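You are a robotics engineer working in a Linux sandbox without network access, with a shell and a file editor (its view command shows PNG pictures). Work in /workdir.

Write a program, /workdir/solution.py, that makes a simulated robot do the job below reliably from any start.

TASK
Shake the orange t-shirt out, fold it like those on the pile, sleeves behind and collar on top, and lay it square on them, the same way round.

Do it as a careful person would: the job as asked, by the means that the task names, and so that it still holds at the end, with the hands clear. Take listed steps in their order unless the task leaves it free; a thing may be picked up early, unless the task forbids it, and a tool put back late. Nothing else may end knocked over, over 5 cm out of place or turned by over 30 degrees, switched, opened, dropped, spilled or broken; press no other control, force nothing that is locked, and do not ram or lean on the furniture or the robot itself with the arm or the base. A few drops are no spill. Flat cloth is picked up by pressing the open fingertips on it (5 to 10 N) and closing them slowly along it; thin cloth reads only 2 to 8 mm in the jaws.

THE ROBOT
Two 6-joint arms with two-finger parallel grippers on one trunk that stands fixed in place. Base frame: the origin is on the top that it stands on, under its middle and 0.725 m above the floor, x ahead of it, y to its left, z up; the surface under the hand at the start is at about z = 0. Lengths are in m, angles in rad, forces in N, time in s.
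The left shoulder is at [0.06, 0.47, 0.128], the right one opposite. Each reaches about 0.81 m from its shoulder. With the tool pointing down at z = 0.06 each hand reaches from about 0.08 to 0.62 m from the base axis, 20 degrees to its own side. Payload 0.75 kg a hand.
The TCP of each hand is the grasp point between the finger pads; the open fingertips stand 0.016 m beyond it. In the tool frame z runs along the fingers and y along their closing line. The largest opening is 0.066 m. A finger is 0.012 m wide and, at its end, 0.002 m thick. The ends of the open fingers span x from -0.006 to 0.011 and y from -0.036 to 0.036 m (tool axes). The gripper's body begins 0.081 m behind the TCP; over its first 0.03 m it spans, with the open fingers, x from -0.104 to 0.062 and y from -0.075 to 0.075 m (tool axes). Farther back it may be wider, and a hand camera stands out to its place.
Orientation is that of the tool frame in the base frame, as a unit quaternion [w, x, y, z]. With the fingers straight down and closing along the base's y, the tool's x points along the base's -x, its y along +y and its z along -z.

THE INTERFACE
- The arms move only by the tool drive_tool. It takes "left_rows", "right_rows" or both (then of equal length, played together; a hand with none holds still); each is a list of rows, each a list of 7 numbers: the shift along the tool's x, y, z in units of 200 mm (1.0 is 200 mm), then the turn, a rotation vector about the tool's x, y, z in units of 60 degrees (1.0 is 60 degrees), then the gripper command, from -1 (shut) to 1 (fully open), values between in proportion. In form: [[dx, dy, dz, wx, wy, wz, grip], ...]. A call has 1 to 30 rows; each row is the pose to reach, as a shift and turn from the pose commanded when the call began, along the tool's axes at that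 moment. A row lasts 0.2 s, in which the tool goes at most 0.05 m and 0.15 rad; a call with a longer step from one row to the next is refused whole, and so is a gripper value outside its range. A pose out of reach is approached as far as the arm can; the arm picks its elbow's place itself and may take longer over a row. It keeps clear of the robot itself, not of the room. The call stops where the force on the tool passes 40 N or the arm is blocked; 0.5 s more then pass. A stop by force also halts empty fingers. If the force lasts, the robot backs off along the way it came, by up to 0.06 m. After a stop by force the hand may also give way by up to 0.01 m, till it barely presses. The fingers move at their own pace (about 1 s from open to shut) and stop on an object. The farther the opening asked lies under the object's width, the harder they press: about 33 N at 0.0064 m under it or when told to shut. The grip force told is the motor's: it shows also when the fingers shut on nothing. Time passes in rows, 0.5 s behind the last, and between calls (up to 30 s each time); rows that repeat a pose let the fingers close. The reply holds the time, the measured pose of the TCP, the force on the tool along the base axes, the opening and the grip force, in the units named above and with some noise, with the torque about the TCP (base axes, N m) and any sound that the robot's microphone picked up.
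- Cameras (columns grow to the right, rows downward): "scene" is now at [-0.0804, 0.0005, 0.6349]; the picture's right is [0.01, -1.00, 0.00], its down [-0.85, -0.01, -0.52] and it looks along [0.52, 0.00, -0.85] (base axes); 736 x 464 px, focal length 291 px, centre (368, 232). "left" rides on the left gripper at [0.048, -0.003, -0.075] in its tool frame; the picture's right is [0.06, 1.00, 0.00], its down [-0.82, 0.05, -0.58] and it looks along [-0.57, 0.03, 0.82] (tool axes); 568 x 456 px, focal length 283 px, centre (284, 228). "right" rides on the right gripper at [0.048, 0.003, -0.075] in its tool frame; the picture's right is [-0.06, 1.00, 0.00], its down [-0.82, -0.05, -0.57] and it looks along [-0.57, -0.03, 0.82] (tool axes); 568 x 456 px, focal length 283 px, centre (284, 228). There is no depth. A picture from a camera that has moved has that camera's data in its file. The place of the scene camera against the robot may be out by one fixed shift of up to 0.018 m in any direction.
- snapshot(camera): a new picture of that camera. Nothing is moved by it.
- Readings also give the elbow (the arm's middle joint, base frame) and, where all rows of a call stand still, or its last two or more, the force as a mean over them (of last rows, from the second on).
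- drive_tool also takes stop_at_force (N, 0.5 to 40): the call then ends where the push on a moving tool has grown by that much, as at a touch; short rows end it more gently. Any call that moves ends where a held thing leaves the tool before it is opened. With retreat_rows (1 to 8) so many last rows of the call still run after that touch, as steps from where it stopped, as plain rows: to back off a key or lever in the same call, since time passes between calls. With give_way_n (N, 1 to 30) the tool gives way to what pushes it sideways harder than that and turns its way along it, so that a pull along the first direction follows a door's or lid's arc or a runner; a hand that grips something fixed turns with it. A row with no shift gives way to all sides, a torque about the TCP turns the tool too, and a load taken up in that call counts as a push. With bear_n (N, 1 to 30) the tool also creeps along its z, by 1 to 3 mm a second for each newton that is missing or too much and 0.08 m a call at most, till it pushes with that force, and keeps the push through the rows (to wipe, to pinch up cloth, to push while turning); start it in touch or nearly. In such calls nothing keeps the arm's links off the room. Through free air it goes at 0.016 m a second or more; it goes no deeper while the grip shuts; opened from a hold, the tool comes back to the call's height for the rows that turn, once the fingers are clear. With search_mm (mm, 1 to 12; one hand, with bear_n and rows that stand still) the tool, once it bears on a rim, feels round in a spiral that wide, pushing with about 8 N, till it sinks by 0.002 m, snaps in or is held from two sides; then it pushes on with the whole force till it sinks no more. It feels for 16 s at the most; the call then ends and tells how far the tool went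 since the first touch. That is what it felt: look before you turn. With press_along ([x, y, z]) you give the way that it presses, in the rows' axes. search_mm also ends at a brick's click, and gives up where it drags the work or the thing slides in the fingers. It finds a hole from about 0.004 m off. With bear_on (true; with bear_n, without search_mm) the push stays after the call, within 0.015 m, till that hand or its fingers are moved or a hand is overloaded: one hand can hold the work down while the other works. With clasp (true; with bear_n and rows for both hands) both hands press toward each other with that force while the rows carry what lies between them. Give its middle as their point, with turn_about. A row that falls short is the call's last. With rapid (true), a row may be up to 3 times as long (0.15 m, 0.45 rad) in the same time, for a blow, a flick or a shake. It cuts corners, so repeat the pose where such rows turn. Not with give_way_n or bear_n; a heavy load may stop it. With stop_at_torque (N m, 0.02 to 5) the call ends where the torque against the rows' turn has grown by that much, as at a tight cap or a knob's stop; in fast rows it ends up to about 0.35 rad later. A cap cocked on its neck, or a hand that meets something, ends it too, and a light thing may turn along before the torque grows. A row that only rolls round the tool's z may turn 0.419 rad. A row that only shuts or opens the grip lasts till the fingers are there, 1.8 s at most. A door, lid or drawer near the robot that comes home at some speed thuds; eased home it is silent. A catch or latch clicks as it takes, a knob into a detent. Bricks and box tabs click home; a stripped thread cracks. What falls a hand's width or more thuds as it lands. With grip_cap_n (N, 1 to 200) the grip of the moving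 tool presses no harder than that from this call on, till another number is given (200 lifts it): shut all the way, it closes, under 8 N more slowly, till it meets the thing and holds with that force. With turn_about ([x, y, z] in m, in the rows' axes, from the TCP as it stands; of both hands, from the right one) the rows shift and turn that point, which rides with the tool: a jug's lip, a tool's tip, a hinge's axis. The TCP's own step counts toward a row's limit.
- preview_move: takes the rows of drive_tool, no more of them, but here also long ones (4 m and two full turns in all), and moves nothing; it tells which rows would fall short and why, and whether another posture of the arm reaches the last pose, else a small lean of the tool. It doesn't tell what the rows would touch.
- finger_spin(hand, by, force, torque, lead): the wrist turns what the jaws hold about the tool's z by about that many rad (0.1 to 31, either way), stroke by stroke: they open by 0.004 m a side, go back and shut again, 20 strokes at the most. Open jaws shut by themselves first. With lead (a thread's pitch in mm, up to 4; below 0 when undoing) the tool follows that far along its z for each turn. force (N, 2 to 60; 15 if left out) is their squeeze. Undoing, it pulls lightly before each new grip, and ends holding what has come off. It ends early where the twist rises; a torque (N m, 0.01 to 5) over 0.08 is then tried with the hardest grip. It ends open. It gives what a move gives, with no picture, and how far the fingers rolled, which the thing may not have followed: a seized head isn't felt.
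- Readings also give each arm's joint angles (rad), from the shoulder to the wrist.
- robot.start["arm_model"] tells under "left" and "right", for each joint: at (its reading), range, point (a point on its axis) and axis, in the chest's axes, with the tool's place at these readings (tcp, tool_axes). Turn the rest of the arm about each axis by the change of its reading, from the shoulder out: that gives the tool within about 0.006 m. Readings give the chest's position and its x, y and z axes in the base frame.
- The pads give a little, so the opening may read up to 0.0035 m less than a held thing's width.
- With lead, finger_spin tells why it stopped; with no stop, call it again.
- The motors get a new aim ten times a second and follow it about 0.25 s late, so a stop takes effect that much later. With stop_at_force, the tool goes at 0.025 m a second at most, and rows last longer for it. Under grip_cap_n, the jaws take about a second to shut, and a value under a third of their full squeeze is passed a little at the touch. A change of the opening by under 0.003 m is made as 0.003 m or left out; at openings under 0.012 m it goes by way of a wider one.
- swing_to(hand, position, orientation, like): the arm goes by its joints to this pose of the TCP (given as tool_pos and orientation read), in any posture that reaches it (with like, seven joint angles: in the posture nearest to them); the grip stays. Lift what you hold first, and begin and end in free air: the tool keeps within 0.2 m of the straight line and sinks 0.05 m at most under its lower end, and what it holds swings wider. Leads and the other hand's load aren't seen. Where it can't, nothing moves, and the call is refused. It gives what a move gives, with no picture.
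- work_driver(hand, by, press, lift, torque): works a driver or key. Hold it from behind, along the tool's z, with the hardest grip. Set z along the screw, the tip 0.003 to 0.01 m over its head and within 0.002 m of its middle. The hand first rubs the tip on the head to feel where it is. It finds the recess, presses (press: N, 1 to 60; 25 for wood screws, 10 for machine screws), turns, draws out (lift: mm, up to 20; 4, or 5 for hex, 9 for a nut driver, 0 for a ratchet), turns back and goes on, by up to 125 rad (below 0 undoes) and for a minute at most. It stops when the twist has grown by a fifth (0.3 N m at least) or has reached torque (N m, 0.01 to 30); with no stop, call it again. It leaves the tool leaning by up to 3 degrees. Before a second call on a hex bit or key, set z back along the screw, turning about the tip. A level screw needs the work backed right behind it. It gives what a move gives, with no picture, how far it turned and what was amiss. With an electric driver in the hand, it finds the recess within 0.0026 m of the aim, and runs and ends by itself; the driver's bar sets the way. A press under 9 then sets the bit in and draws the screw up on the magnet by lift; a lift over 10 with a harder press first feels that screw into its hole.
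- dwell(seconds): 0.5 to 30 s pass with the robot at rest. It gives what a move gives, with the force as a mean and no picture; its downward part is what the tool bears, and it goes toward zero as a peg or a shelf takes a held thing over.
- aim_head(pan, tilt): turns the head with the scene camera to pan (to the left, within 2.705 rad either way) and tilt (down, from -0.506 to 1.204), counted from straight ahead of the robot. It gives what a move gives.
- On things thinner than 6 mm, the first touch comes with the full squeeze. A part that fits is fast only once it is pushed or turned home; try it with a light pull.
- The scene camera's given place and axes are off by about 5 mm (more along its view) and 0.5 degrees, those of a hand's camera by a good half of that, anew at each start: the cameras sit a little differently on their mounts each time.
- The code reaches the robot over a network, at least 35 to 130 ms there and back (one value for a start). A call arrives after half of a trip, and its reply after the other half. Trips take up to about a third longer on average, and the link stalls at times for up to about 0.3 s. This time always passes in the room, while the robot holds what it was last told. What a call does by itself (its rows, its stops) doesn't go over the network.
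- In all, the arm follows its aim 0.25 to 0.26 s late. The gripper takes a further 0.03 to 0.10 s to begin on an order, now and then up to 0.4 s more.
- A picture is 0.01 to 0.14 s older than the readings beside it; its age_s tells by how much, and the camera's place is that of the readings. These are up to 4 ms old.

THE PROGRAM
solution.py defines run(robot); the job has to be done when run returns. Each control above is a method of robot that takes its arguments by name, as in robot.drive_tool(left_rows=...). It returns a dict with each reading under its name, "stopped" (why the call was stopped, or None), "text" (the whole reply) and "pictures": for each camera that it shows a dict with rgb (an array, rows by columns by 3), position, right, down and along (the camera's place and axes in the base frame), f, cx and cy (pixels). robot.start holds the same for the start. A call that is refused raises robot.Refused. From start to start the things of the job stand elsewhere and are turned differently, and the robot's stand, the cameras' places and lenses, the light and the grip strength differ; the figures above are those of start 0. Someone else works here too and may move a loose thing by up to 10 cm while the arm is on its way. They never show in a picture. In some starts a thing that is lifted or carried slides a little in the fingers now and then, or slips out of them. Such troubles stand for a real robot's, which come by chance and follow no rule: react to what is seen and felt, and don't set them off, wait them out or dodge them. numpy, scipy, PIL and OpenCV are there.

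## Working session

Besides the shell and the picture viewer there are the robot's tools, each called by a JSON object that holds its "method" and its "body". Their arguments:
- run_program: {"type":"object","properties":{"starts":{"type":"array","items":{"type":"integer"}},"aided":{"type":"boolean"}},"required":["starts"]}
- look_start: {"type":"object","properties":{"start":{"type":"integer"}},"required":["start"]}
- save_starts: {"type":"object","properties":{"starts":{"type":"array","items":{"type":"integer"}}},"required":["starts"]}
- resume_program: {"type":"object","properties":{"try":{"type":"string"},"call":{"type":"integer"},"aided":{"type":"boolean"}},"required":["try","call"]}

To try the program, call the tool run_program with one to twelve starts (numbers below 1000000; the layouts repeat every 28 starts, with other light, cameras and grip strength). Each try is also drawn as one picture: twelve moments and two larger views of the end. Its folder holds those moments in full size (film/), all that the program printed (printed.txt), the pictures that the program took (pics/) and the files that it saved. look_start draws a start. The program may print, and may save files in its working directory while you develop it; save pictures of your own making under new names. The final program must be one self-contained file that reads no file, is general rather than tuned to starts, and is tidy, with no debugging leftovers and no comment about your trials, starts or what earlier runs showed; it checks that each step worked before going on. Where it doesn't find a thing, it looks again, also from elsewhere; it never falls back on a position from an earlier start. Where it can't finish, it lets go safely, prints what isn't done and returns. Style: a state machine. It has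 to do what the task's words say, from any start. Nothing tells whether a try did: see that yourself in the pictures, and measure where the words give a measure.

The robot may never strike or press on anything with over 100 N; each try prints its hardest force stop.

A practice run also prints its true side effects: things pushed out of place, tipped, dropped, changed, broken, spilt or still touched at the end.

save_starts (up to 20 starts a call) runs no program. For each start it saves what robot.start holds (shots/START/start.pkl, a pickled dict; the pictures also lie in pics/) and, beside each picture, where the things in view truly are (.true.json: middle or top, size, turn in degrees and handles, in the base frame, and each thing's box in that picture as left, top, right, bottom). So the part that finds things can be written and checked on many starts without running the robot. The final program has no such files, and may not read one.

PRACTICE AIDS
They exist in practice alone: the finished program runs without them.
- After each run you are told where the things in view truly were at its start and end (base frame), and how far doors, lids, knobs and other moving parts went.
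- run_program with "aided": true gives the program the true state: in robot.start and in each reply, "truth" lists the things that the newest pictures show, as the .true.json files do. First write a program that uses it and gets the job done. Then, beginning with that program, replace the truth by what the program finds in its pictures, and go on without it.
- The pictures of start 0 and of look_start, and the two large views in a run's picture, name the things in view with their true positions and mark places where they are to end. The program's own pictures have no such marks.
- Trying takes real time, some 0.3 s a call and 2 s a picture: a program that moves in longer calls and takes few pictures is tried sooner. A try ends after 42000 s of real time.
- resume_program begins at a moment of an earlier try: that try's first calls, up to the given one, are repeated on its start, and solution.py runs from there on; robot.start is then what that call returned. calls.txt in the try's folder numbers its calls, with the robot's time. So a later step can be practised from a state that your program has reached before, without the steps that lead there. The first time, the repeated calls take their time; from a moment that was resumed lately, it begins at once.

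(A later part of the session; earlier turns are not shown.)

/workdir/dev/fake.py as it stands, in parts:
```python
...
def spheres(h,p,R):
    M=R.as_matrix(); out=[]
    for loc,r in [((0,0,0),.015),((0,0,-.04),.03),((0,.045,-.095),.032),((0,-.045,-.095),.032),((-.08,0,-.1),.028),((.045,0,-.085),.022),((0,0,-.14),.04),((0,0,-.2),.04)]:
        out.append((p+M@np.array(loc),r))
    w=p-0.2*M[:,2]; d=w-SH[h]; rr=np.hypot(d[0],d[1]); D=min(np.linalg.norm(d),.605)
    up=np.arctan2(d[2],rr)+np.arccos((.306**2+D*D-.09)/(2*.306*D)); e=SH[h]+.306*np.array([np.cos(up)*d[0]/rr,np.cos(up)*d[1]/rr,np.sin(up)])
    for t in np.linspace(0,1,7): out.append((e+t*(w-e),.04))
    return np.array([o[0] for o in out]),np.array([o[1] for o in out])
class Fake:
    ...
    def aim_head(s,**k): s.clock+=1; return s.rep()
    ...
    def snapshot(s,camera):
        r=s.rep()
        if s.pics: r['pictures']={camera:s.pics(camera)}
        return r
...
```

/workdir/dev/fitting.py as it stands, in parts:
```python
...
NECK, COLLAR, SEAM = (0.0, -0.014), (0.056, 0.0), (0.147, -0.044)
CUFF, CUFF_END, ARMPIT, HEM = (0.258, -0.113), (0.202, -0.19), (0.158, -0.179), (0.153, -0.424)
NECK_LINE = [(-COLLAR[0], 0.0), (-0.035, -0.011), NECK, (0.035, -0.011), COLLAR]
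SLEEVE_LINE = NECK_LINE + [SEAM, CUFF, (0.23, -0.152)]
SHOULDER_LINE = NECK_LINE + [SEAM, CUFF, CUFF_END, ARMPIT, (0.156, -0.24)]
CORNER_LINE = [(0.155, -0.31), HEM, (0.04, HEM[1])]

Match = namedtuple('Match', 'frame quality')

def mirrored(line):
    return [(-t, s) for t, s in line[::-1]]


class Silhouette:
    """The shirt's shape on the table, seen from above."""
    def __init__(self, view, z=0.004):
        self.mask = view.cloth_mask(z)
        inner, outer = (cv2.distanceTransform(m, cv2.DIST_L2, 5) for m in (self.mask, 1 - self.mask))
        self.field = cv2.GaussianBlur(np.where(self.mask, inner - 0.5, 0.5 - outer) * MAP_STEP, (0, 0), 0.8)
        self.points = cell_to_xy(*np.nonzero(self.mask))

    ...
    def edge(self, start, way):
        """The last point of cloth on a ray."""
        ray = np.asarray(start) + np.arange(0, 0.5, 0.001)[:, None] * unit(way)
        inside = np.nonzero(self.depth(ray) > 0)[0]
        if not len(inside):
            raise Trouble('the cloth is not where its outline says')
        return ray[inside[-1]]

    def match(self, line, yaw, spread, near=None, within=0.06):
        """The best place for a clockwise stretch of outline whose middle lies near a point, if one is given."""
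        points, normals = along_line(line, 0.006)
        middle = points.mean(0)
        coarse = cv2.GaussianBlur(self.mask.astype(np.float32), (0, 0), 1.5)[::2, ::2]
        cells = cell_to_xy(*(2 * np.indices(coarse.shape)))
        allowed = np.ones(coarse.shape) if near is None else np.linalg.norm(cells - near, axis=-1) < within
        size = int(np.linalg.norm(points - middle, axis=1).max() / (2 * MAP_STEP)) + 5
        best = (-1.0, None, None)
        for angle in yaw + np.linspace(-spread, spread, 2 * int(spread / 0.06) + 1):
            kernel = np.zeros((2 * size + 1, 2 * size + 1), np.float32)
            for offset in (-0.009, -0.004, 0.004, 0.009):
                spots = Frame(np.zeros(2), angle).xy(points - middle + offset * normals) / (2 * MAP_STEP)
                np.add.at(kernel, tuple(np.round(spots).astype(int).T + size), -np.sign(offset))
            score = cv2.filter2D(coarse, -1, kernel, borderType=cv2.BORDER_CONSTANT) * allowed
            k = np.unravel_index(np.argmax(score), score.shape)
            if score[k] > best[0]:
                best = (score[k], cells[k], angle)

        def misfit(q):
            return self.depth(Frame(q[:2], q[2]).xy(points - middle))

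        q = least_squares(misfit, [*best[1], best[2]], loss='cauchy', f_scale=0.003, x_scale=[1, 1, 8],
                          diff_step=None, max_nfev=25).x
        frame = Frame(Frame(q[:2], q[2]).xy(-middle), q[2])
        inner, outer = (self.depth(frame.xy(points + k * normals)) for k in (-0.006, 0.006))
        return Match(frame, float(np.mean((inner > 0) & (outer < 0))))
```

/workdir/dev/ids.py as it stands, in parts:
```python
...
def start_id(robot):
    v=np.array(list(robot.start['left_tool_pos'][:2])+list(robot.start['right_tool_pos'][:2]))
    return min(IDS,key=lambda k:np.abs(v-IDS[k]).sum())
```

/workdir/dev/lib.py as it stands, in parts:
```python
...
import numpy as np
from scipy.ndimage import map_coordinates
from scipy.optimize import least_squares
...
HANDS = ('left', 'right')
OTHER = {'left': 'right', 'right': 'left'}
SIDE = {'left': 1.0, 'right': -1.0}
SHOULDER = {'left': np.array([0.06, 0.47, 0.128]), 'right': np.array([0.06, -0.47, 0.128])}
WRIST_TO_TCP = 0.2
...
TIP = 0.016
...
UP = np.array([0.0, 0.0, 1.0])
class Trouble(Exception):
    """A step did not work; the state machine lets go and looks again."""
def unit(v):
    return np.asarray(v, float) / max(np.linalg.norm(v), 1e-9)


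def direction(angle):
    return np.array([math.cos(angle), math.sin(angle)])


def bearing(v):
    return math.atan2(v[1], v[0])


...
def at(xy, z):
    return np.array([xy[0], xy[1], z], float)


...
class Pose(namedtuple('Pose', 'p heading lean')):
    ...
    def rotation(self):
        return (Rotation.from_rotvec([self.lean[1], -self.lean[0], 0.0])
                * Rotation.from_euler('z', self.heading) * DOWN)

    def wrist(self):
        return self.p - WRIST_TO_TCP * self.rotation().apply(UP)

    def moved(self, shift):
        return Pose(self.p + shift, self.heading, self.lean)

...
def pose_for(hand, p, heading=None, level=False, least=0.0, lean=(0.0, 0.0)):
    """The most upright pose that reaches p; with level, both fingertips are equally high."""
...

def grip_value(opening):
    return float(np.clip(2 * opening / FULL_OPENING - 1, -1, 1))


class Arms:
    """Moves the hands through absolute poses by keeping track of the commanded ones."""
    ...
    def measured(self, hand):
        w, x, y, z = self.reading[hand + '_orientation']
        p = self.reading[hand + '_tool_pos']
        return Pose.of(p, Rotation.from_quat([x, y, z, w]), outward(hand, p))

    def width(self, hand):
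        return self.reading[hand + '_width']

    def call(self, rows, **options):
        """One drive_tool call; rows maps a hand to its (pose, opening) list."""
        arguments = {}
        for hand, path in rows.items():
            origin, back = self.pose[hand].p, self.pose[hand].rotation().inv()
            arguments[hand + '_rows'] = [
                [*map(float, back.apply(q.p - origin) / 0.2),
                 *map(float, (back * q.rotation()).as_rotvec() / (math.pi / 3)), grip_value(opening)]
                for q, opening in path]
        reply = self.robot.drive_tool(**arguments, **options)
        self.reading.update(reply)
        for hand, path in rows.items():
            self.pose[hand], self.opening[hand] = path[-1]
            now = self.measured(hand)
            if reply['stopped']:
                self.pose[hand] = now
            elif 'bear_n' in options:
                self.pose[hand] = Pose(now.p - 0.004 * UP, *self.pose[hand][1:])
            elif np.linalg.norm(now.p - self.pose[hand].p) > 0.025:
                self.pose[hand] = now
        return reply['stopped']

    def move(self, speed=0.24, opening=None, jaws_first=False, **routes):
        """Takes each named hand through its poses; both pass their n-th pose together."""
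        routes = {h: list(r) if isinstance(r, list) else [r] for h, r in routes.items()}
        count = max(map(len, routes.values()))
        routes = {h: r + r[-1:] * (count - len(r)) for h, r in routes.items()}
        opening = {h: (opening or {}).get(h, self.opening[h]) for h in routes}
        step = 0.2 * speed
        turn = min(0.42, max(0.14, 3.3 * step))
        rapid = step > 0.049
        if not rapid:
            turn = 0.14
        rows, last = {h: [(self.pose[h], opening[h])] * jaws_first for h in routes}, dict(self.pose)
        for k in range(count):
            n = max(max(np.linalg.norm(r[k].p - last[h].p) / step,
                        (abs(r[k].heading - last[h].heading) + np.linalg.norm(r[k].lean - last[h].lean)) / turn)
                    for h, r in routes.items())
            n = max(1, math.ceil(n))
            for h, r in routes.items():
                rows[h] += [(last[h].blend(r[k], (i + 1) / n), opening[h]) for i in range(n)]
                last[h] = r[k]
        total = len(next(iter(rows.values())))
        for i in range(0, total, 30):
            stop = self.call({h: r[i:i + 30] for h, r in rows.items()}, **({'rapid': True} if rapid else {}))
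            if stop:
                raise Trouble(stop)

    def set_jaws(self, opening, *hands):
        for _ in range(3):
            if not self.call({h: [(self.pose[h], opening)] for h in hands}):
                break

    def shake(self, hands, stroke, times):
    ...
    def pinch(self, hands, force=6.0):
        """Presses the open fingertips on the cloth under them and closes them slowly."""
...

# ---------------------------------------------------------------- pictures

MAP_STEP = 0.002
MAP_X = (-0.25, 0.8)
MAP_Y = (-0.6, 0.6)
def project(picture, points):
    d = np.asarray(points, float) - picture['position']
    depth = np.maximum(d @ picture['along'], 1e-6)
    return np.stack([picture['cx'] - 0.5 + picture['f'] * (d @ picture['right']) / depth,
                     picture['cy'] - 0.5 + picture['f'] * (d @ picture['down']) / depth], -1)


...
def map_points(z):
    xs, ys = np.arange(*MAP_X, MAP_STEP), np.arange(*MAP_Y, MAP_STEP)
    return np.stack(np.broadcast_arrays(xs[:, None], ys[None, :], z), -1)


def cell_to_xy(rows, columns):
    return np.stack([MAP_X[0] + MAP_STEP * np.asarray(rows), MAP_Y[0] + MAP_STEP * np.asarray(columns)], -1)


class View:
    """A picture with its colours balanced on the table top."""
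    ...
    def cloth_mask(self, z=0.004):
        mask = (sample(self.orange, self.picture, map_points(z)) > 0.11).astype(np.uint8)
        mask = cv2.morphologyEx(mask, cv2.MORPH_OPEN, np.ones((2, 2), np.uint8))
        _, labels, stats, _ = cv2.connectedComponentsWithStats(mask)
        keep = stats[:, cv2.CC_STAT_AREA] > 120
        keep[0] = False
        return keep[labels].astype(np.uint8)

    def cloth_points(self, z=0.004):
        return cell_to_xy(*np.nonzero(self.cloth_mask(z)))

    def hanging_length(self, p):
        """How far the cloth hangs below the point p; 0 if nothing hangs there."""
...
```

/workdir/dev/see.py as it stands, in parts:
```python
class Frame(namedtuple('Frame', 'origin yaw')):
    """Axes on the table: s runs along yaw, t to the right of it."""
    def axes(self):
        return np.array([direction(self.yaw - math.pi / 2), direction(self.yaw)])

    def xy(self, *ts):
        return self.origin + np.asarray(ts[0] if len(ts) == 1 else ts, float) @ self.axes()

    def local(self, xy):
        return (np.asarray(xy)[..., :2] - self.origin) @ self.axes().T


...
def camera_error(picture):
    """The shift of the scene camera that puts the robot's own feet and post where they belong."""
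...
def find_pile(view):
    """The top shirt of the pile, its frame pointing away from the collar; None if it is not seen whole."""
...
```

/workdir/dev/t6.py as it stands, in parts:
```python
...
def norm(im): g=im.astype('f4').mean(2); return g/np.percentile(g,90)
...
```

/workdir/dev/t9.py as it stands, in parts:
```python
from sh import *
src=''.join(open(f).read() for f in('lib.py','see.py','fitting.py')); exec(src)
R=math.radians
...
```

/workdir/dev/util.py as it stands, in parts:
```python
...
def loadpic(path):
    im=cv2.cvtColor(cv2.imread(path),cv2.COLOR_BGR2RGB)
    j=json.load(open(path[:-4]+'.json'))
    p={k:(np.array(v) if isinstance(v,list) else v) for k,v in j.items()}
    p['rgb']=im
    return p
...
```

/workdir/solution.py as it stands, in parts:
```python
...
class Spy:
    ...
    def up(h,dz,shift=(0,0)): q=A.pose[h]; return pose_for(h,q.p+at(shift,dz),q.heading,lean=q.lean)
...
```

```bash
cd /workdir/dev; cp lib.py lib_013.py; cp fitting.py fitting_013.py; python3 - <<'E'
s=open('lib.py').read()
s=s.replace('''def grip_value(opening):''','''def tips_at(hand, point, heading, lean):
    """The pose that puts the fingertips at a point."""
    pose = pose_for(hand, point + TIP * UP, heading, lean=lean)
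    return pose_for(hand, point - TIP * pose.rotation().apply(UP), heading, lean=lean)


def stretched(middle, line, span, z, inward=0.3, lean=(0.0, 0.0), twist=0.0):
    """Both hands facing each other on a level line, whose bearing runs from the right hand to the left."""
    way = direction(line)
    inward = dict(zip(HANDS, np.broadcast_to(inward, 2)))
    headings = {'left': line - math.pi + twist, 'right': line}
    return {h: tips_at(h, at(middle + SIDE[h] * span / 2 * way, z), headings[h], lean - SIDE[h] * inward[h] * way)
            for h in HANDS}


def through(*steps):
    return {h: [step[h] for step in steps] for h in steps[0]}


# Balls (x, y, z, radius) in the tool frame that together enclose a hand.
HAND_BALLS = np.array([(0, 0, -0.005, 0.02), (0, 0, -0.045, 0.035), (0, 0.043, -0.1, 0.034), (0, -0.043, -0.1, 0.034),
                       (-0.078, 0, -0.12, 0.034), (0.045, 0, -0.08, 0.02), (0, 0, -0.15, 0.04), (0, 0, -0.2, 0.04)])
LINK = 0.303
POST_RADIUS = 0.025


def hull(hand, pose):
    """The centres and radii of balls that enclose a hand and its forearm."""
    reach = pose.wrist() - SHOULDER[hand]
    rise = unit(np.cross(np.cross(reach, UP), reach)) * math.sqrt(max(LINK ** 2 - reach @ reach / 4, 0.0))
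    forearm = np.linspace(SHOULDER[hand] + reach / 2 + rise, pose.wrist(), 6)
    centres = np.vstack([pose.p + pose.rotation().apply(HAND_BALLS[:, :3]), forearm])
    return centres, np.append(HAND_BALLS[:, 3], np.full(len(forearm), 0.04))


def clearance(poses):
    """The least gap between the two arms, and between either and the camera's post."""
    (a, ra), (b, rb) = (hull(h, poses[h]) for h in HANDS)
    between = np.linalg.norm(a[:, None] - b, axis=2) - ra[:, None] - rb
    post = np.linalg.norm(np.vstack([a, b])[:, :2], axis=1) - np.append(ra, rb) - POST_RADIUS
    return min(between.min(), post.min())


def grip_value(opening):''')
s=s.replace('''        total = len(next(iter(rows.values())))
''','''        total = len(next(iter(rows.values())))
        gaps = [clearance({**self.pose, **{h: r[i][0] for h, r in rows.items()}}) for i in range(total)]
        if min(gaps) < min(0.004, clearance(self.pose) - 0.002):
            raise Trouble('no room for the hand')
''')
s=s.replace('''    def call(self, rows''','''    def holds(self, hand):
        return self.opening[hand] == 0 and 0.001 <= self.width(hand) < 0.03

    def raised(self, hand, by, shift=(0.0, 0.0)):
        pose = self.pose[hand]
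        return pose_for(hand, pose.p + at(shift, by), pose.heading, lean=pose.lean)

    def call(self, rows''')
open('lib.py','w').write(s)
s=open('fitting.py').read()
s=s.replace('''SLEEVE_LINE = NECK_LINE + [SEAM, CUFF, (0.23, -0.152)]
''','')
s=s.replace('''CORNER_LINE = [(0.155, -0.31), HEM, (0.04, HEM[1])]
''','''CORNER_LINE = [(0.155, -0.32), HEM, (-0.02, HEM[1])]
YOKE_LINE = [(-0.085, -0.014)] + NECK_LINE + [(0.085, -0.014)]
''')
s=s.replace('''def mirrored(line):
    return [(-t, s) for t, s in line[::-1]]


''','')
s=s.replace('''        self.mask = view.cloth_mask(z)
''','''        self.plain = view.cloth_mask(z)
        self.mask = binary_fill_holes(self.plain).astype(np.uint8)
''')
s=s.replace('''    def match(self''','''    def shows_print(self, frame):
        """Whether the print of the shirt's front shows on its chest."""
        t, s = frame.local(cell_to_xy(*np.nonzero(self.mask > self.plain))).T
        return np.sum((abs(t) < 0.06) & (abs(s + 0.15) < 0.08)) * MAP_STEP ** 2 > 3e-4

    def match(self''')
open('fitting.py','w').write(s)
s=open('lib.py').read().replace('import map_coordinates','import binary_fill_holes, map_coordinates'); open('lib.py','w').write(s)
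E
cat > job.py <<'E'


# ---------------------------------------------------------------- the job

R = math.radians
FOLD = 0.093            # the side folds lie this far from the shirt's middle
FOLDED_LENGTH = 0.226
SLEEVE_SPAN = 0.445     # spans between the fingertips that leave the cloth just taut
DIAGONAL_SPAN = 0.395
LAY_LINE = R(70)        # bearings of the line between the hands
FOLD_LINE = R(62)
STRIP_MIDDLE = np.array([0.235, -0.012])
PARKED = {h: pose_for(h, [0.2, SIDE[h] * 0.4, 0.24]) for h in HANDS}
MOST_TROUBLES = V.get('troubles', 6)


def far_tip(points, way, radius):
    """A spot just inside the cloth's farthest corner along a way."""
    if not len(points):
        raise Trouble('the shirt is not in view')
    tip = points[np.argmax(points @ way)]
    return points[np.linalg.norm(points - tip, axis=1) < radius].mean(0)


def pinch_pose(hand, xy, heading=None):
    return pose_for(hand, at(xy, TIP + 0.009), heading, level=True)


class Job:
    """The state machine: each state does one step, checks it and returns the next state."""

    def __init__(self, robot):
        self.robot = robot
        self.arms = Arms(robot)
        self.camera_shift = None
        self.pile = None
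        self.holder = V.get('first', 'left')
        self.front_up = False

    # ---- tools of the states

    def look(self):
        picture = self.robot.snapshot(camera='scene')['pictures']['scene']
        if self.camera_shift is None:
            self.camera_shift = camera_error(picture)
            log('CAM', self.camera_shift)  #dev
        return View(dict(picture, position=picture['position'] + self.camera_shift))

    def pile_gap(self, xy):
        beyond = abs(self.pile.frame.local(xy)) - (self.pile.width / 2, self.pile.length / 2)
        return np.linalg.norm(np.maximum(beyond, 0), axis=-1)

    def take(self, poses, opening=0.04):
        """Pinches the cloth up at these poses and makes sure that each hand holds it."""
        arms = self.arms
        if any(self.pile_gap(q.p) < 0.022 for q in poses.values()):
            raise Trouble('the spot to pinch is too near the pile')
        arms.move(speed=0.45, opening=dict.fromkeys(poses, opening),
                  **{h: [arms.raised(h, 0.07 * (arms.pose[h].p[2] < 0.09)), q.moved(0.06 * UP)] for h, q in poses.items()})
        arms.move(speed=0.2, **poses)
        arms.pinch(list(poses))
        for hand, pose in poses.items():
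            for _ in range(2):
                log('PINCH', hand, pose.p, arms.measured(hand).p, arms.width(hand))  #dev
                if not arms.holds(hand):
                    arms.move(speed=0.2, opening={hand: opening + 0.008}, **{hand: [pose.moved(0.02 * UP)] * 5 + [pose]})
                    arms.pinch([hand], 8.0)
                else: break  #dev
        self.expect_hold(*poses)

    def expect_hold(self, *hands):
        for hand in hands:
            if not self.arms.holds(hand):
                raise Trouble(f'the {hand} hand holds nothing')

    def let_go(self, *hands, opening=0.03, shift=(0.0, 0.0), to=PARKED):
        arms = self.arms
        arms.move(speed=0.4, opening=dict.fromkeys(hands, opening), jaws_first=True,
                  **{h: [arms.raised(h, 0.012, shift), arms.raised(h, 0.1, shift), to[h]] for h in hands})

    def shake_out(self, poses, times):
        """Lifts the shirt to these poses and shakes it."""
        self.arms.move(speed=0.4, **through({h: self.arms.raised(h, 0.11) for h in poses}, poses))
        self.arms.shake(list(poses), -0.1 * UP, times)
        self.expect_hold(*poses)

    def lay_away(self, span, twist=0.0):
        """Shakes the shirt out and draws it away from the robot, so that its lower part lies flat."""
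        def line(out, z, inward):
            middle = Frame(np.zeros(2), LAY_LINE).xy(out, 0.09)
            return stretched(middle, LAY_LINE, span, z, inward, twist=twist)

        self.shake_out(line(0.24, 0.44, 0.45), 3)
        self.peek('hangA')  #dev
        self.arms.move(speed=0.3, **line(0.085, 0.365, 0.45))
        self.arms.move(speed=0.24, **through(line(0.085, 0.325, 0.4), line(0.17, 0.275, 0.35),
                                             line(0.28, 0.19, 0.3), line(0.4, 0.09, 0.2)))
        self.expect_hold(*HANDS)

    def find_shoulder(self, shape, yaw):
        """The near shoulder's pinch spot on the fold line; also notes which face is up."""
        shoulder = shape.match(SHOULDER_LINE, yaw, R(35))
        self.front_up = shape.shows_print(shoulder.frame)
        log('SHOULDER', shoulder.quality, math.degrees(shoulder.frame.yaw), shoulder.frame.origin, self.front_up)  #dev
        if shoulder.quality < 0.55:
            raise Trouble('no shoulder lies flat')
        way = direction(shoulder.frame.yaw)
        return shape.edge(shoulder.frame.xy(FOLD, -0.12), way) - 0.026 * way, shoulder.frame

    def find_hem(self, shape, yaw, near):
        """The hem's pinch spot on the fold line."""
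        corner = shape.match(CORNER_LINE, yaw, R(30), near=near, within=0.12)
        log('HEM', corner.quality, math.degrees(corner.frame.yaw), corner.frame.xy(HEM))  #dev
        if corner.quality < 0.65:
            raise Trouble('no corner of the hem lies flat')
        way = direction(corner.frame.yaw)
        return shape.edge(corner.frame.xy(FOLD, -0.35), -way) + 0.027 * way, corner.frame

    # ---- states

    def survey(self):
        self.arms.reading.update(self.robot.aim_head(pan=0.1, tilt=1.08))
        self.pile = find_pile(self.look())
        if self.pile is None:
            raise Trouble('the pile is not in view')
        return self.pick_up

    def pick_up(self):
        """Takes the shirt by its middle, however it lies."""
        arms, hand = self.arms, self.holder
        middle = self.look().cloth_points(0.04).mean(0)
        aside = pose_for(OTHER[hand], [0.24, -SIDE[hand] * 0.38, 0.22])
        arms.move(speed=0.55, opening={hand: 0.042}, **{hand: pose_for(hand, at(middle, 0.13)), OTHER[hand]: aside})
        arms.move(**{hand: pose_for(hand, at(middle, 0.058))})
        arms.set_jaws(0.0, hand)
        if not arms.holds(hand):
            self.take({hand: pinch_pose(hand, middle)})
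        return self.find_tips

    def find_tips(self):
        """Twice lets the shirt hang, lays it out in a line and takes its far end with the free hand."""
        arms = self.arms
        for hand, height in ((self.holder, 0.42), (OTHER[self.holder], 0.58)):
            free, side = OTHER[hand], SIDE[hand]
            arms.move(speed=0.45, opening={free: 0.04}, jaws_first=True,
                      **{hand: [arms.raised(hand, 0.12), pose_for(hand, [0.21, -side * 0.04, height])],
                         free: [arms.raised(free, 0.1 * (arms.pose[free].p[2] < 0.2)), PARKED[free]]})
            arms.shake([hand], -0.12 * UP, 2)
            length = self.look().hanging_length(arms.measured(hand).p)
            log('LENGTH', length)  #dev
            if length == 0:
                arms.set_jaws(0.04, hand)
            self.expect_hold(hand)
            arms.move(speed=0.3, **{hand: [pose_for(hand, [0.21, -side * 0.06, min(height, length + 0.03)]),
                                           pose_for(hand, [0.21, side * 0.27, max(0.06, length - 0.22)])]})
            self.take({free: pinch_pose(free, far_tip(self.look().cloth_points(), [0, -side], 0.03))})
        return self.spread

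    def spread(self):
        """Shakes the shirt out between its two tips and lays it down to see what they are."""
        self.arms.move(speed=0.4, **stretched([0.3, 0.085], R(90), 0.44, 0.39, 0.6))
        self.arms.shake(HANDS, -0.12 * UP, 2)
        self.peek('hang2')  #dev
        self.arms.move(speed=0.3, **through(stretched([0.42, 0.125], R(95), 0.434, 0.327, 0.6),
                                            stretched([0.16, 0.085], R(91), 0.41, 0.115, 0.4),
                                            stretched([0.145, 0.085], R(89), 0.42, 0.025, 0.3)))
        self.expect_hold(*HANDS)
        out, across = (self.look().cloth_points() - (0.145, 0.085)).T
        left, right = (np.max(out[abs(across - k) < 0.02], initial=0.0) for k in (0.105, -0.105))
        log('SPREAD', left, right)  #dev
        if min(left, right) > 0.22:
            return self.lay_by_sleeves
        return self.take_sleeve if left > right else self.take_collar

    def take_sleeve(self):
        """The right hand has a sleeve and the left the hem: the left changes to the other sleeve."""
        self.let_go('left', opening=0.035)
        cuff = far_tip(self.look().cloth_points(), direction(R(28)), 0.045)
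        self.take({'left': pinch_pose('left', cuff, R(-75))})
        return self.lay_by_sleeves

    def take_collar(self):
        """The left hand has the sleeve: a new hold at the collar brings the tips the other way round."""
        self.let_go(*HANDS, opening=0.035)
        collar = Silhouette(self.look()).edge([0.145, 0.11], [1.0, 0.0]) - (0.03, 0.0)
        self.holder = 'right'
        self.take({'right': pinch_pose('right', collar)})
        return self.find_tips

    def lay_by_sleeves(self):
        """Lays the hem out flat; the left hand changes from its sleeve to the hem."""
        def line(out, z, inward):
            return stretched((0.41, 0.17) + out * direction(R(10)), R(100), SLEEVE_SPAN, z, inward)

        self.shake_out(line(-0.05, 0.41, 0.6), 2)
        self.arms.move(speed=0.3, **through(line(0.02, 0.325, 0.5), line(-0.09, 0.285, 0.4), line(-0.26, 0.165, 0.1)))
        self.expect_hold(*HANDS)
        self.arms.move(speed=0.45, opening={'left': 0.04}, jaws_first=True, left=pose_for('left', [0.14, 0.32, 0.28]))
        hem, frame = self.find_hem(Silhouette(self.look()), R(198), near=(0.33, 0.21))
        self.take({'left': pinch_pose('left', hem, frame.yaw - 2 * math.pi)})
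        return self.lay_by_diagonal

    def lay_by_diagonal(self):
        """Lays the collar out flat; the right hand changes from its sleeve to the far shoulder."""
        self.lay_away(DIAGONAL_SPAN, twist=R(-45))
        self.let_go('right', opening=0.04, to={'right': pose_for('right', [0.22, -0.28, 0.2], R(45))})
        shoulder, frame = self.find_shoulder(Silhouette(self.look()), LAY_LINE + R(130))
        self.take({'right': pinch_pose('right', shoulder, frame.yaw - math.pi)})
        return self.fold_sides if self.front_up and not V.get('again') else self.turn_over

    def turn_over(self):
        """Lays the shirt on its other face and takes it anew by shoulder and hem."""
        self.lay_away(V.get('span', 0.355))
        self.let_go(*HANDS)
        shape = Silhouette(self.look())
        shoulder, frame = self.find_shoulder(shape, LAY_LINE + math.pi)
        hem, _ = self.find_hem(shape, frame.yaw, near=frame.xy(0.1, -0.4))
        line = bearing(hem - shoulder)
        log('LENGTH', np.linalg.norm(hem - shoulder))  #dev
        self.take({'left': pinch_pose('left', hem, line - math.pi), 'right': pinch_pose('right', shoulder, line)})
        return self.fold_sides if self.front_up else self.turn_over

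    def fold_sides(self):
        """Held along one fold line, the shirt is laid there and back, which puts both sides under it."""
        back = direction(FOLD_LINE + math.pi / 2)

        def line(near, z, inward=0.3, lean=0.0):
            return stretched(STRIP_MIDDLE + near * back, FOLD_LINE, V.get('span', 0.355), z, inward, -lean * back)

        self.shake_out(line(-0.03, 0.44, 0.45), 3)
        self.peek('hangG')  #dev
        tilt = V.get('tilt', 0.3)
        self.arms.move(speed=0.3, **line(0.105, 0.365, 0.4))
        self.arms.move(speed=0.2, **through(line(0.105, 0.335, 0.4), line(0.055, 0.3), line(-0.03, 0.228),
                                            line(-0.115, V.get('turnz', 0.166))))
        self.peek('turn')  #dev
        self.arms.move(speed=0.2, **through(line(-0.06, 0.13, lean=0.3 * tilt), line(0.01, 0.065, lean=0.7 * tilt),
                                            line(V.get('end', 0.075), 0.02, lean=tilt)))
        self.expect_hold(*HANDS)
        self.let_go(*HANDS, opening=0.024, shift=0.018 * back)
        return self.fold_onto_pile

    def fold_onto_pile(self):
        """Lifts the strip at its middle, so that it hangs in two, and drapes it over the pile."""
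        view = self.look()
        self.pile = find_pile(view) or self.pile
        shape = Silhouette(view)
        laid = Frame(STRIP_MIDDLE - 0.22 * direction(FOLD_LINE), FOLD_LINE + math.pi)
        yoke = shape.match(YOKE_LINE, laid.yaw, R(15), near=laid.xy(0, -0.008), within=0.045)
        stations = np.linspace(-0.08, -0.36, 5)
        edges = np.array([[laid.local(shape.edge(laid.xy(0, s), k * laid.axes()[0]))[0] for k in (-1, 1)]
                          for s in stations])
        collar = laid.local(yoke.frame.origin)
        log('STRIP', yoke.quality, collar, edges.round(3).tolist(), laid.local(shape.edge(laid.xy(0, -.3), -laid.axes()[1])))  #dev
        slope, offset = np.polyfit(stations, edges.mean(1), 1)
        fold = collar[1] - FOLDED_LENGTH
        span = np.clip(np.median(np.diff(edges)) - V.get('inset', 0.045), 0.125, 0.16)
        line = laid.yaw - slope - math.pi / 2
        self.take(stretched(laid.xy(offset + slope * fold, fold), line, span, 0.012, (0.7, 0.32)), V.get('open', 0.04))

        pile = Frame(self.pile.frame.xy(0, -0.003), self.pile.frame.yaw + R(1))

        def over(s, z, lean=0.0):
            return stretched(pile.xy(0, s), pile.yaw + math.pi / 2, span, z, (0.8, 0.2), -lean * direction(pile.yaw))

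        peel = V.get('peel', 0.0) * (direction(laid.yaw) - 0.5 * back_of(laid))
        self.arms.move(speed=V.get('lift', 0.24), **through({h: self.arms.raised(h, 0.12, peel) for h in HANDS},
                                                            {h: self.arms.raised(h, 0.24, peel * 1.2) for h in HANDS}))
        self.peek('hangP')  #dev
        s0, z0 = V.get('ready', (-0.145, 0.225))
        self.arms.move(speed=0.24, **through(over(s0 + 0.01, 0.265), over(s0, z0)))
        self.peek('ready')  #dev
        self.arms.move(speed=0.18, **through(over(-0.02, 0.155, 0.1), over(0.05, 0.1, 0.2), over(0.098, 0.066, 0.25)))
        self.peek('placed')  #dev
        self.let_go(*HANDS, shift=0.025 * direction(pile.yaw))
        self.peek('end')  #dev
        return None

    def recover(self):
        """Goes on from whatever hold is left, or picks the shirt up anew."""
        holding = [h for h in HANDS if self.arms.holds(h)]
        if holding:
            self.holder = holding[-1]
            return self.find_tips
        self.let_go(*HANDS, opening=0.04)
        self.holder = 'left'
        return self.pick_up

    def peek(self, tag): log('TAG', tag); self.robot.snapshot(camera='scene')  #dev


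def back_of(frame):
    return frame.axes()[0]


def run(robot):
    robot = dev_start(robot)  #dev
    job = Job(robot)
    robot.arms = job.arms  #dev
    state, troubles = job.survey, 0
    while state:
        log('STATE', state.__name__)  #dev
        try:
            state = state()
        except (Trouble, robot.Refused) as trouble:
            print(f'{state.__name__}: {trouble}')
            log('TROUBLE', trouble); job.peek('trouble')  #dev
            troubles += 1
            state = job.recover if troubles <= V.get('troubles', 1) else None
E
cat > harness.py <<'E'

import pickle as _pk, time as _t
_LOG=open('log.txt','w'); V={}; CUR={'state':'','tag':None,'k':0}
def log(*a):
    if a[0]=='STATE': CUR.update(state=a[1],k=0)
    if a[0]=='TAG': CUR['tag']=a[1]; return
    print(*[np.round(x,3) if isinstance(x,(np.ndarray,float,np.floating)) else x for x in a],file=_LOG); _LOG.flush()
class Spy:
    def __init__(s,robot):
        s.r=robot; s.start=robot.start; s.Refused=robot.Refused; s.n=0; s.rec=[]; s.truth=robot.start.get('truth'); s.arms=None; s.t0=_t.time()
    def shirt(s):
        T=[x for x in (s.truth or []) if 'orange' in x['name']]
        return T[0] if T else None
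    def __getattr__(s,name):
        def f(**kw):
            if name=='snapshot':
                tag=CUR['tag']; CUR['tag']=None
                if not tag: tag=CUR['state']+(str(CUR['k']) if CUR['k'] else ''); CUR['k']+=1
                CUR['last']=tag; log('LOOK',tag)
            cmd={h:(q.p.copy(),q.rotation().as_quat()) for h,q in s.arms.pose.items()} if s.arms else None
            rep=getattr(s.r,name)(**kw); s.n+=1
            if rep.get('truth'): s.truth=rep['truth']
            s.rec.append((name,kw,cmd,{k:v for k,v in rep.items() if k not in('pictures','text')}))
            if name=='snapshot':
                _pk.dump(s.rec,open('rec.pkl','wb')); T=s.shirt()
                log(f'  #{s.n} snap',kw['camera'],*([T['own_corners'],T['neck'],T['lies_open']] if T else []))
            elif name=='drive_tool':
                hs=[h for h in HANDS if h+'_rows' in kw]
                log(f'  #{s.n} t={rep["clock"]} ({_t.time()-s.t0:.0f}s) n={len(kw[hs[0]+"_rows"])}',*[k for k in kw if 'rows' not in k and k!='press_along'],*[f'| {h[0]} {np.round(rep[h+"_tool_pos"],3).tolist()} F{rep[h+"_force"]} w{rep[h+"_width"]}' for h in hs],rep['stopped'] or '')
            return rep
        return f
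def dev_start(robot):
    V.clear(); V.update(variant(start_id(robot))); log('VARIANT',V)
    return Spy(robot)
E
cat > variants.py <<'E'

def variant(s):
    v=dict(troubles=1,span=[0.353,0.361][s%2],tilt=[0.3,0.15][s//2%2],end=[0.075,0.085][s//4%2],
           peel=[0.0,0.07,0.0][s%3],lift=[0.24,0.24,0.5][s%3],open=[0.04,0.032][s//6%2],ready=[(-0.145,0.225),(-0.12,0.25)][s//3%2])
    if s in(10,11): v['first']='right'
    if s==9: v['again']=True
    return v
E
cat > build.sh <<'E'
cd /workdir/dev; cat lib.py see.py fitting.py harness.py ids.py variants.py job.py > ../solution.py
E
cat > dry.py <<'E'
import os; os.chdir('/tmp')
import sys; sys.path.insert(0,'/workdir/dev')
from fake import *
exec(open('/workdir/solution.py').read())
def mirrored(line): return [(-t, s) for t, s in line[::-1]]
def poly(pts,hole=None):
    m=np.zeros(map_points(0).shape[:2],np.uint8)
    for p,c in((pts,1),(hole,0)):
        if p is not None: cv2.fillPoly(m,[((np.array(p)-(MAP_X[0],MAP_Y[0]))/MAP_STEP)[:,::-1].round().astype(np.int32)],c)
    return m
half=[NECK,(0.035,-0.011),COLLAR,SEAM,CUFF,CUFF_END,ARMPIT,HEM]; full=np.array(half+mirrored(half)); kite=np.array([(0,-.11),(.02,-.13),(0,-.17),(-.02,-.13)])
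strip=[NECK,(0.035,-0.011),COLLAR,(0.093,-0.016),(0.093,-0.424)]; strip=np.array(strip+mirrored(strip))
packet=[NECK,(0.035,-0.011),COLLAR,(0.093,-0.016),(0.093,-0.226)]; packet=np.array(packet+mirrored(packet))
def box(x,y,r=0.012): return poly([(x-r,y-r),(x+r,y-r),(x+r,y+r),(x-r,y+r)])
def shirt(anchor,xy,yaw,front=True):
    F=Frame(np.zeros(2),R(yaw)); F=Frame(np.array(xy)-F.xy(anchor),R(yaw)); return poly(F.xy(full),F.xy(kite) if front else None)
for sid in map(int,sys.argv[1:]):
    print('=====',sid); cnt={}
    Ls=iter([0.39,0.55]*15); View.hanging_length=lambda s,p: next(Ls)
    def mask(s,z=0):
        t=CUR['last']; cnt[t]=cnt.get(t,0)+1
        if t.startswith('find_tips'): return box(.17,.12) if job_ref[0].pose['left'].p[1]<.33 and job_ref[0].opening['left']==0 and (t=='find_tips1')==(JOB[0].holder=='left') else box(.17,-.06)
        if t=='spread':
            H=np.array([(.1,.3),(.3,.3),(.3,.08),(.24,-.03),(.1,-.13)])
            return poly(H*[1,-1]+[0,.17] if V.get('first')=='right' and cnt[t]==1 else H)
        if t=='take_collar': return poly([(.1,.3),(.24,.2),(.3,.08),(.3,-.13),(.1,-.13)])
        if t=='take_sleeve': return box(.28,.28)
        if t=='lay_by_sleeves': return shirt(HEM,(.3,.3),202)
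        if t=='lay_by_diagonal': return shirt((.093,-.044),(.19,0),200)
        if t=='turn_over': return shirt((.093,-.044),(.205,-.166),250,cnt[t]>1)
        if t.startswith('fold_onto') or t.startswith('check_strip'): return poly(Frame(STRIP_MIDDLE-.22*direction(FOLD_LINE),R(242)).xy(strip),Frame(STRIP_MIDDLE-.22*direction(FOLD_LINE),R(242)).xy(kite))
        if t.startswith('inspect'): P=JOB[0].pile.frame; return poly(Frame(P.xy(0,-.114),P.yaw+math.pi).xy(packet))
        return box(.15,.13,.08)
    View.cloth_mask=mask
    f=Fake(sid); pic=__import__('util').loadpic(f'/workdir/runs/009_start{sid%12}/pics/002_scene.png'); f.pics=lambda c: pic
    _log=log; JOB=[None]; job_ref=[None]; _init=Job.__init__
    def init(s,r): _init(s,r); JOB[0]=s; job_ref[0]=s.arms
    Job.__init__=init
    def log(*a):
        _log(*a)
        if a[0]=='STATE': print('      ',a[1],round(f.clock))
        if a[0]=='TROUBLE' or a[0] in('SHOULDER','HEM','STRIP','SPREAD','FINAL') and os.environ.get('V'): print(*a)
    f.wall=find_pile(View(pic)).frame.origin@[.707,-.707]+.188; run(f); log=_log; Job.__init__=_init; print('       end',round(f.clock))
E
python3 - <<'E'
s=open('/workdir/dev/fake.py').read()
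s=s.replace("((-.08,0,-.1),.028)","((-.078,0,-.12),.034)").replace("-.095),.032","-.1),.033")
open('/workdir/dev/fake.py','w').write(s)
E
sh build.sh; V=1 python3 dry.py 1 9 11
```

```text
===== 1
       survey 0
       pick_up 1
  call 4 {'right wall': 0.005} {'left': [0.15, 0.13, 0.13], 'right': [0.24, -0.38, 0.22]}
       find_tips 4
  call 12 {'hands': 0.018} {'right': [0.17, 0.12, 0.08]}
       spread 28
SPREAD 0.15500000000000005 0.11100000000000002
       take_sleeve 34
       lay_by_sleeves 42
HEM 1.0 201.9105142824832 [0.30046028 0.30101503]
       lay_by_diagonal 54
SHOULDER 1.0 199.92939680895398 [ 0.179615   -0.10146368] True
       fold_sides 69
       fold_onto_pile 82
STRIP 1.0 [-0.00075755  0.0008609 ] [[-0.094, 0.093], [-0.094, 0.093], [-0.093, 0.094], [-0.093, 0.094], [-0.093, 0.094]] [-3.76494569e-17 -4.24000000e-01]
fold_onto_pile: no room for the hand
TROUBLE no room for the hand
       recover 88
       find_tips 88
       spread 112
SPREAD 0.15500000000000005 0.11100000000000002
       take_sleeve 119
       lay_by_sleeves 126
HEM 1.0 201.9105142824832 [0.30046028 0.30101503]
       lay_by_diagonal 139
SHOULDER 1.0 199.92939680895398 [ 0.179615   -0.10146368] True
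       fold_sides 154
       fold_onto_pile 167
STRIP 1.0 [-0.00075755  0.0008609 ] [[-0.094, 0.093], [-0.094, 0.093], [-0.093, 0.094], [-0.093, 0.094], [-0.093, 0.094]] [-3.76494569e-17 -4.24000000e-01]
fold_onto_pile: no room for the hand
TROUBLE no room for the hand
       end 173
===== 9
       survey 0
       pick_up 1
  call 4 {'right wall': 0.018} {'left': [0.15, 0.13, 0.13], 'right': [0.24, -0.38, 0.22]}
       find_tips 4
  call 12 {'hands': 0.018} {'right': [0.17, 0.12, 0.08]}
       spread 28
SPREAD 0.15500000000000005 0.11100000000000002
       take_sleeve 34
       lay_by_sleeves 42
HEM 1.0 201.9105142824832 [0.30046028 0.30101503]
       lay_by_diagonal 54
SHOULDER 1.0 199.92939680895398 [ 0.179615   -0.10146368] True
       turn_over 69
SHOULDER 0.989247311827957 249.8294829758024 [ 0.27550532 -0.23899491] False
HEM 1.0 249.83857470679817 [0.27756489 0.21306159]
       turn_over 86
SHOULDER 0.989247311827957 249.8294829758024 [ 0.27550532 -0.23899491] True
HEM 1.0 249.83857470679817 [0.27756489 0.21306159]
       fold_sides 102
       fold_onto_pile 114
STRIP 1.0 [-0.00075755  0.0008609 ] [[-0.094, 0.093], [-0.094, 0.093], [-0.093, 0.094], [-0.093, 0.094], [-0.093, 0.094]] [-3.76494569e-17 -4.24000000e-01]
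       end 130
===== 11
       survey 0
       pick_up 1
       find_tips 5
       spread 28
SPREAD 0.11100000000000002 0.15500000000000005
       take_collar 34
       find_tips 42
       spread 66
SPREAD 0.15500000000000005 0.11100000000000002
       take_sleeve 72
       lay_by_sleeves 80
HEM 1.0 201.9105142824832 [0.30046028 0.30101503]
       lay_by_diagonal 92
SHOULDER 1.0 199.92939680895398 [ 0.179615   -0.10146368] True
       fold_sides 107
       fold_onto_pile 120
STRIP 1.0 [-0.00075755  0.0008609 ] [[-0.094, 0.093], [-0.094, 0.093], [-0.093, 0.094], [-0.093, 0.094], [-0.093, 0.094]] [-3.76494569e-17 -4.24000000e-01]
       end 135
```

```bash
cd /workdir/dev; sed -i "s/            raise Trouble('no room for the hand')/            log('GAPS', np.array(gaps))  #dev\n            raise Trouble('no room for the hand')/" lib.py; sh build.sh; python3 dry.py 1 >/dev/null; grep -B4 -m1 GAPS /tmp/log.txt | cut -c1-200; python3 dry.py 0 2 3 4 5 6 7 8 | grep -E "call|TROUBLE|=="
```

```text
  #61 t=85.6 (1s) n=2 | l [0.165, 0.03, 0.028] F[0, 0, 0] w0.04 | r [0.305, -0.043, 0.031] F[0, 0, 0] w0.04 
  #62 t=88.0 (1s) n=9 bear_n | l [0.165, 0.03, 0.017] F[0, 0, 0] w0.003 | r [0.305, -0.043, 0.02] F[0, 0, 0] w0.003 
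PINCH left [0.165 0.03  0.024] [0.165 0.03  0.017] 0.003
PINCH right [ 0.305 -0.043  0.027] [ 0.305 -0.043  0.02 ] 0.003
GAPS [ 0.017 -0.002 -0.014 -0.015 -0.016 -0.016]
===== 0
  call 4 {'right wall': 0.013} {'left': [0.15, 0.13, 0.13], 'right': [0.24, -0.38, 0.22]}
  call 12 {'hands': 0.018} {'right': [0.17, 0.12, 0.08]}
===== 2
  call 4 {'right wall': 0.017} {'left': [0.15, 0.13, 0.13], 'right': [0.24, -0.38, 0.22]}
  call 12 {'hands': 0.018} {'right': [0.17, 0.12, 0.08]}
===== 3
  call 4 {'right wall': 0.016} {'left': [0.15, 0.13, 0.13], 'right': [0.24, -0.38, 0.22]}
  call 12 {'hands': 0.018} {'right': [0.17, 0.12, 0.08]}
===== 4
  call 4 {'right wall': 0.019} {'left': [0.15, 0.13, 0.13], 'right': [0.24, -0.38, 0.22]}
  call 12 {'hands': 0.018} {'right': [0.17, 0.12, 0.08]}
TROUBLE no room for the hand
TROUBLE no room for the hand
===== 5
  call 4 {'right wall': -0.001} {'left': [0.15, 0.13, 0.13], 'right': [0.24, -0.38, 0.22]}
  call 12 {'hands': 0.018} {'right': [0.17, 0.12, 0.09]}
===== 6
  call 4 {'right wall': -0.01} {'left': [0.15, 0.13, 0.13], 'right': [0.24, -0.38, 0.22]}
  call 12 {'hands': 0.018} {'right': [0.17, 0.12, 0.09]}
  call 65 {'right wall': 0.015} {'left': [0.29, -0.14, 0.24], 'right': [0.4, -0.25, 0.24]}
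  call 67 {'right wall': 0.016} {'left': [0.46, 0.04, 0.08], 'right': [0.56, -0.08, 0.08]}
===== 7
  call 4 {'right wall': -0.007} {'left': [0.15, 0.13, 0.13], 'right': [0.24, -0.38, 0.22]}
  call 12 {'hands': 0.018} {'right': [0.17, 0.12, 0.09]}
TROUBLE no room for the hand
TROUBLE no room for the hand
===== 8
  call 4 {'right wall': 0.015} {'left': [0.15, 0.13, 0.13], 'right': [0.24, -0.38, 0.22]}
  call 12 {'hands': 0.018} {'right': [0.17, 0.12, 0.09]}
```

```bash
cd /workdir/dev; sed -i "s/(direction(laid.yaw) - 0.5 \* back_of(laid))/(direction(laid.yaw) - 1.25 * back_of(laid))/; s/state = job.recover if troubles <= V.get('troubles', 1) else None/state = job.recover if troubles <= V.get('troubles', 1) and job.arms.reading['clock'] < 85 else None/" job.py; sh build.sh; python3 dry.py 1 4 7 10 | grep -E "call|TROUBLE|==|end" | grep -v "call 4 "
```

```text
===== 1
  call 12 {'hands': 0.018} {'right': [0.17, 0.12, 0.08]}
       end 98
===== 4
  call 12 {'hands': 0.018} {'right': [0.17, 0.12, 0.08]}
       end 98
===== 7
  call 12 {'hands': 0.018} {'right': [0.17, 0.12, 0.09]}
       end 98
===== 10
       end 136
```

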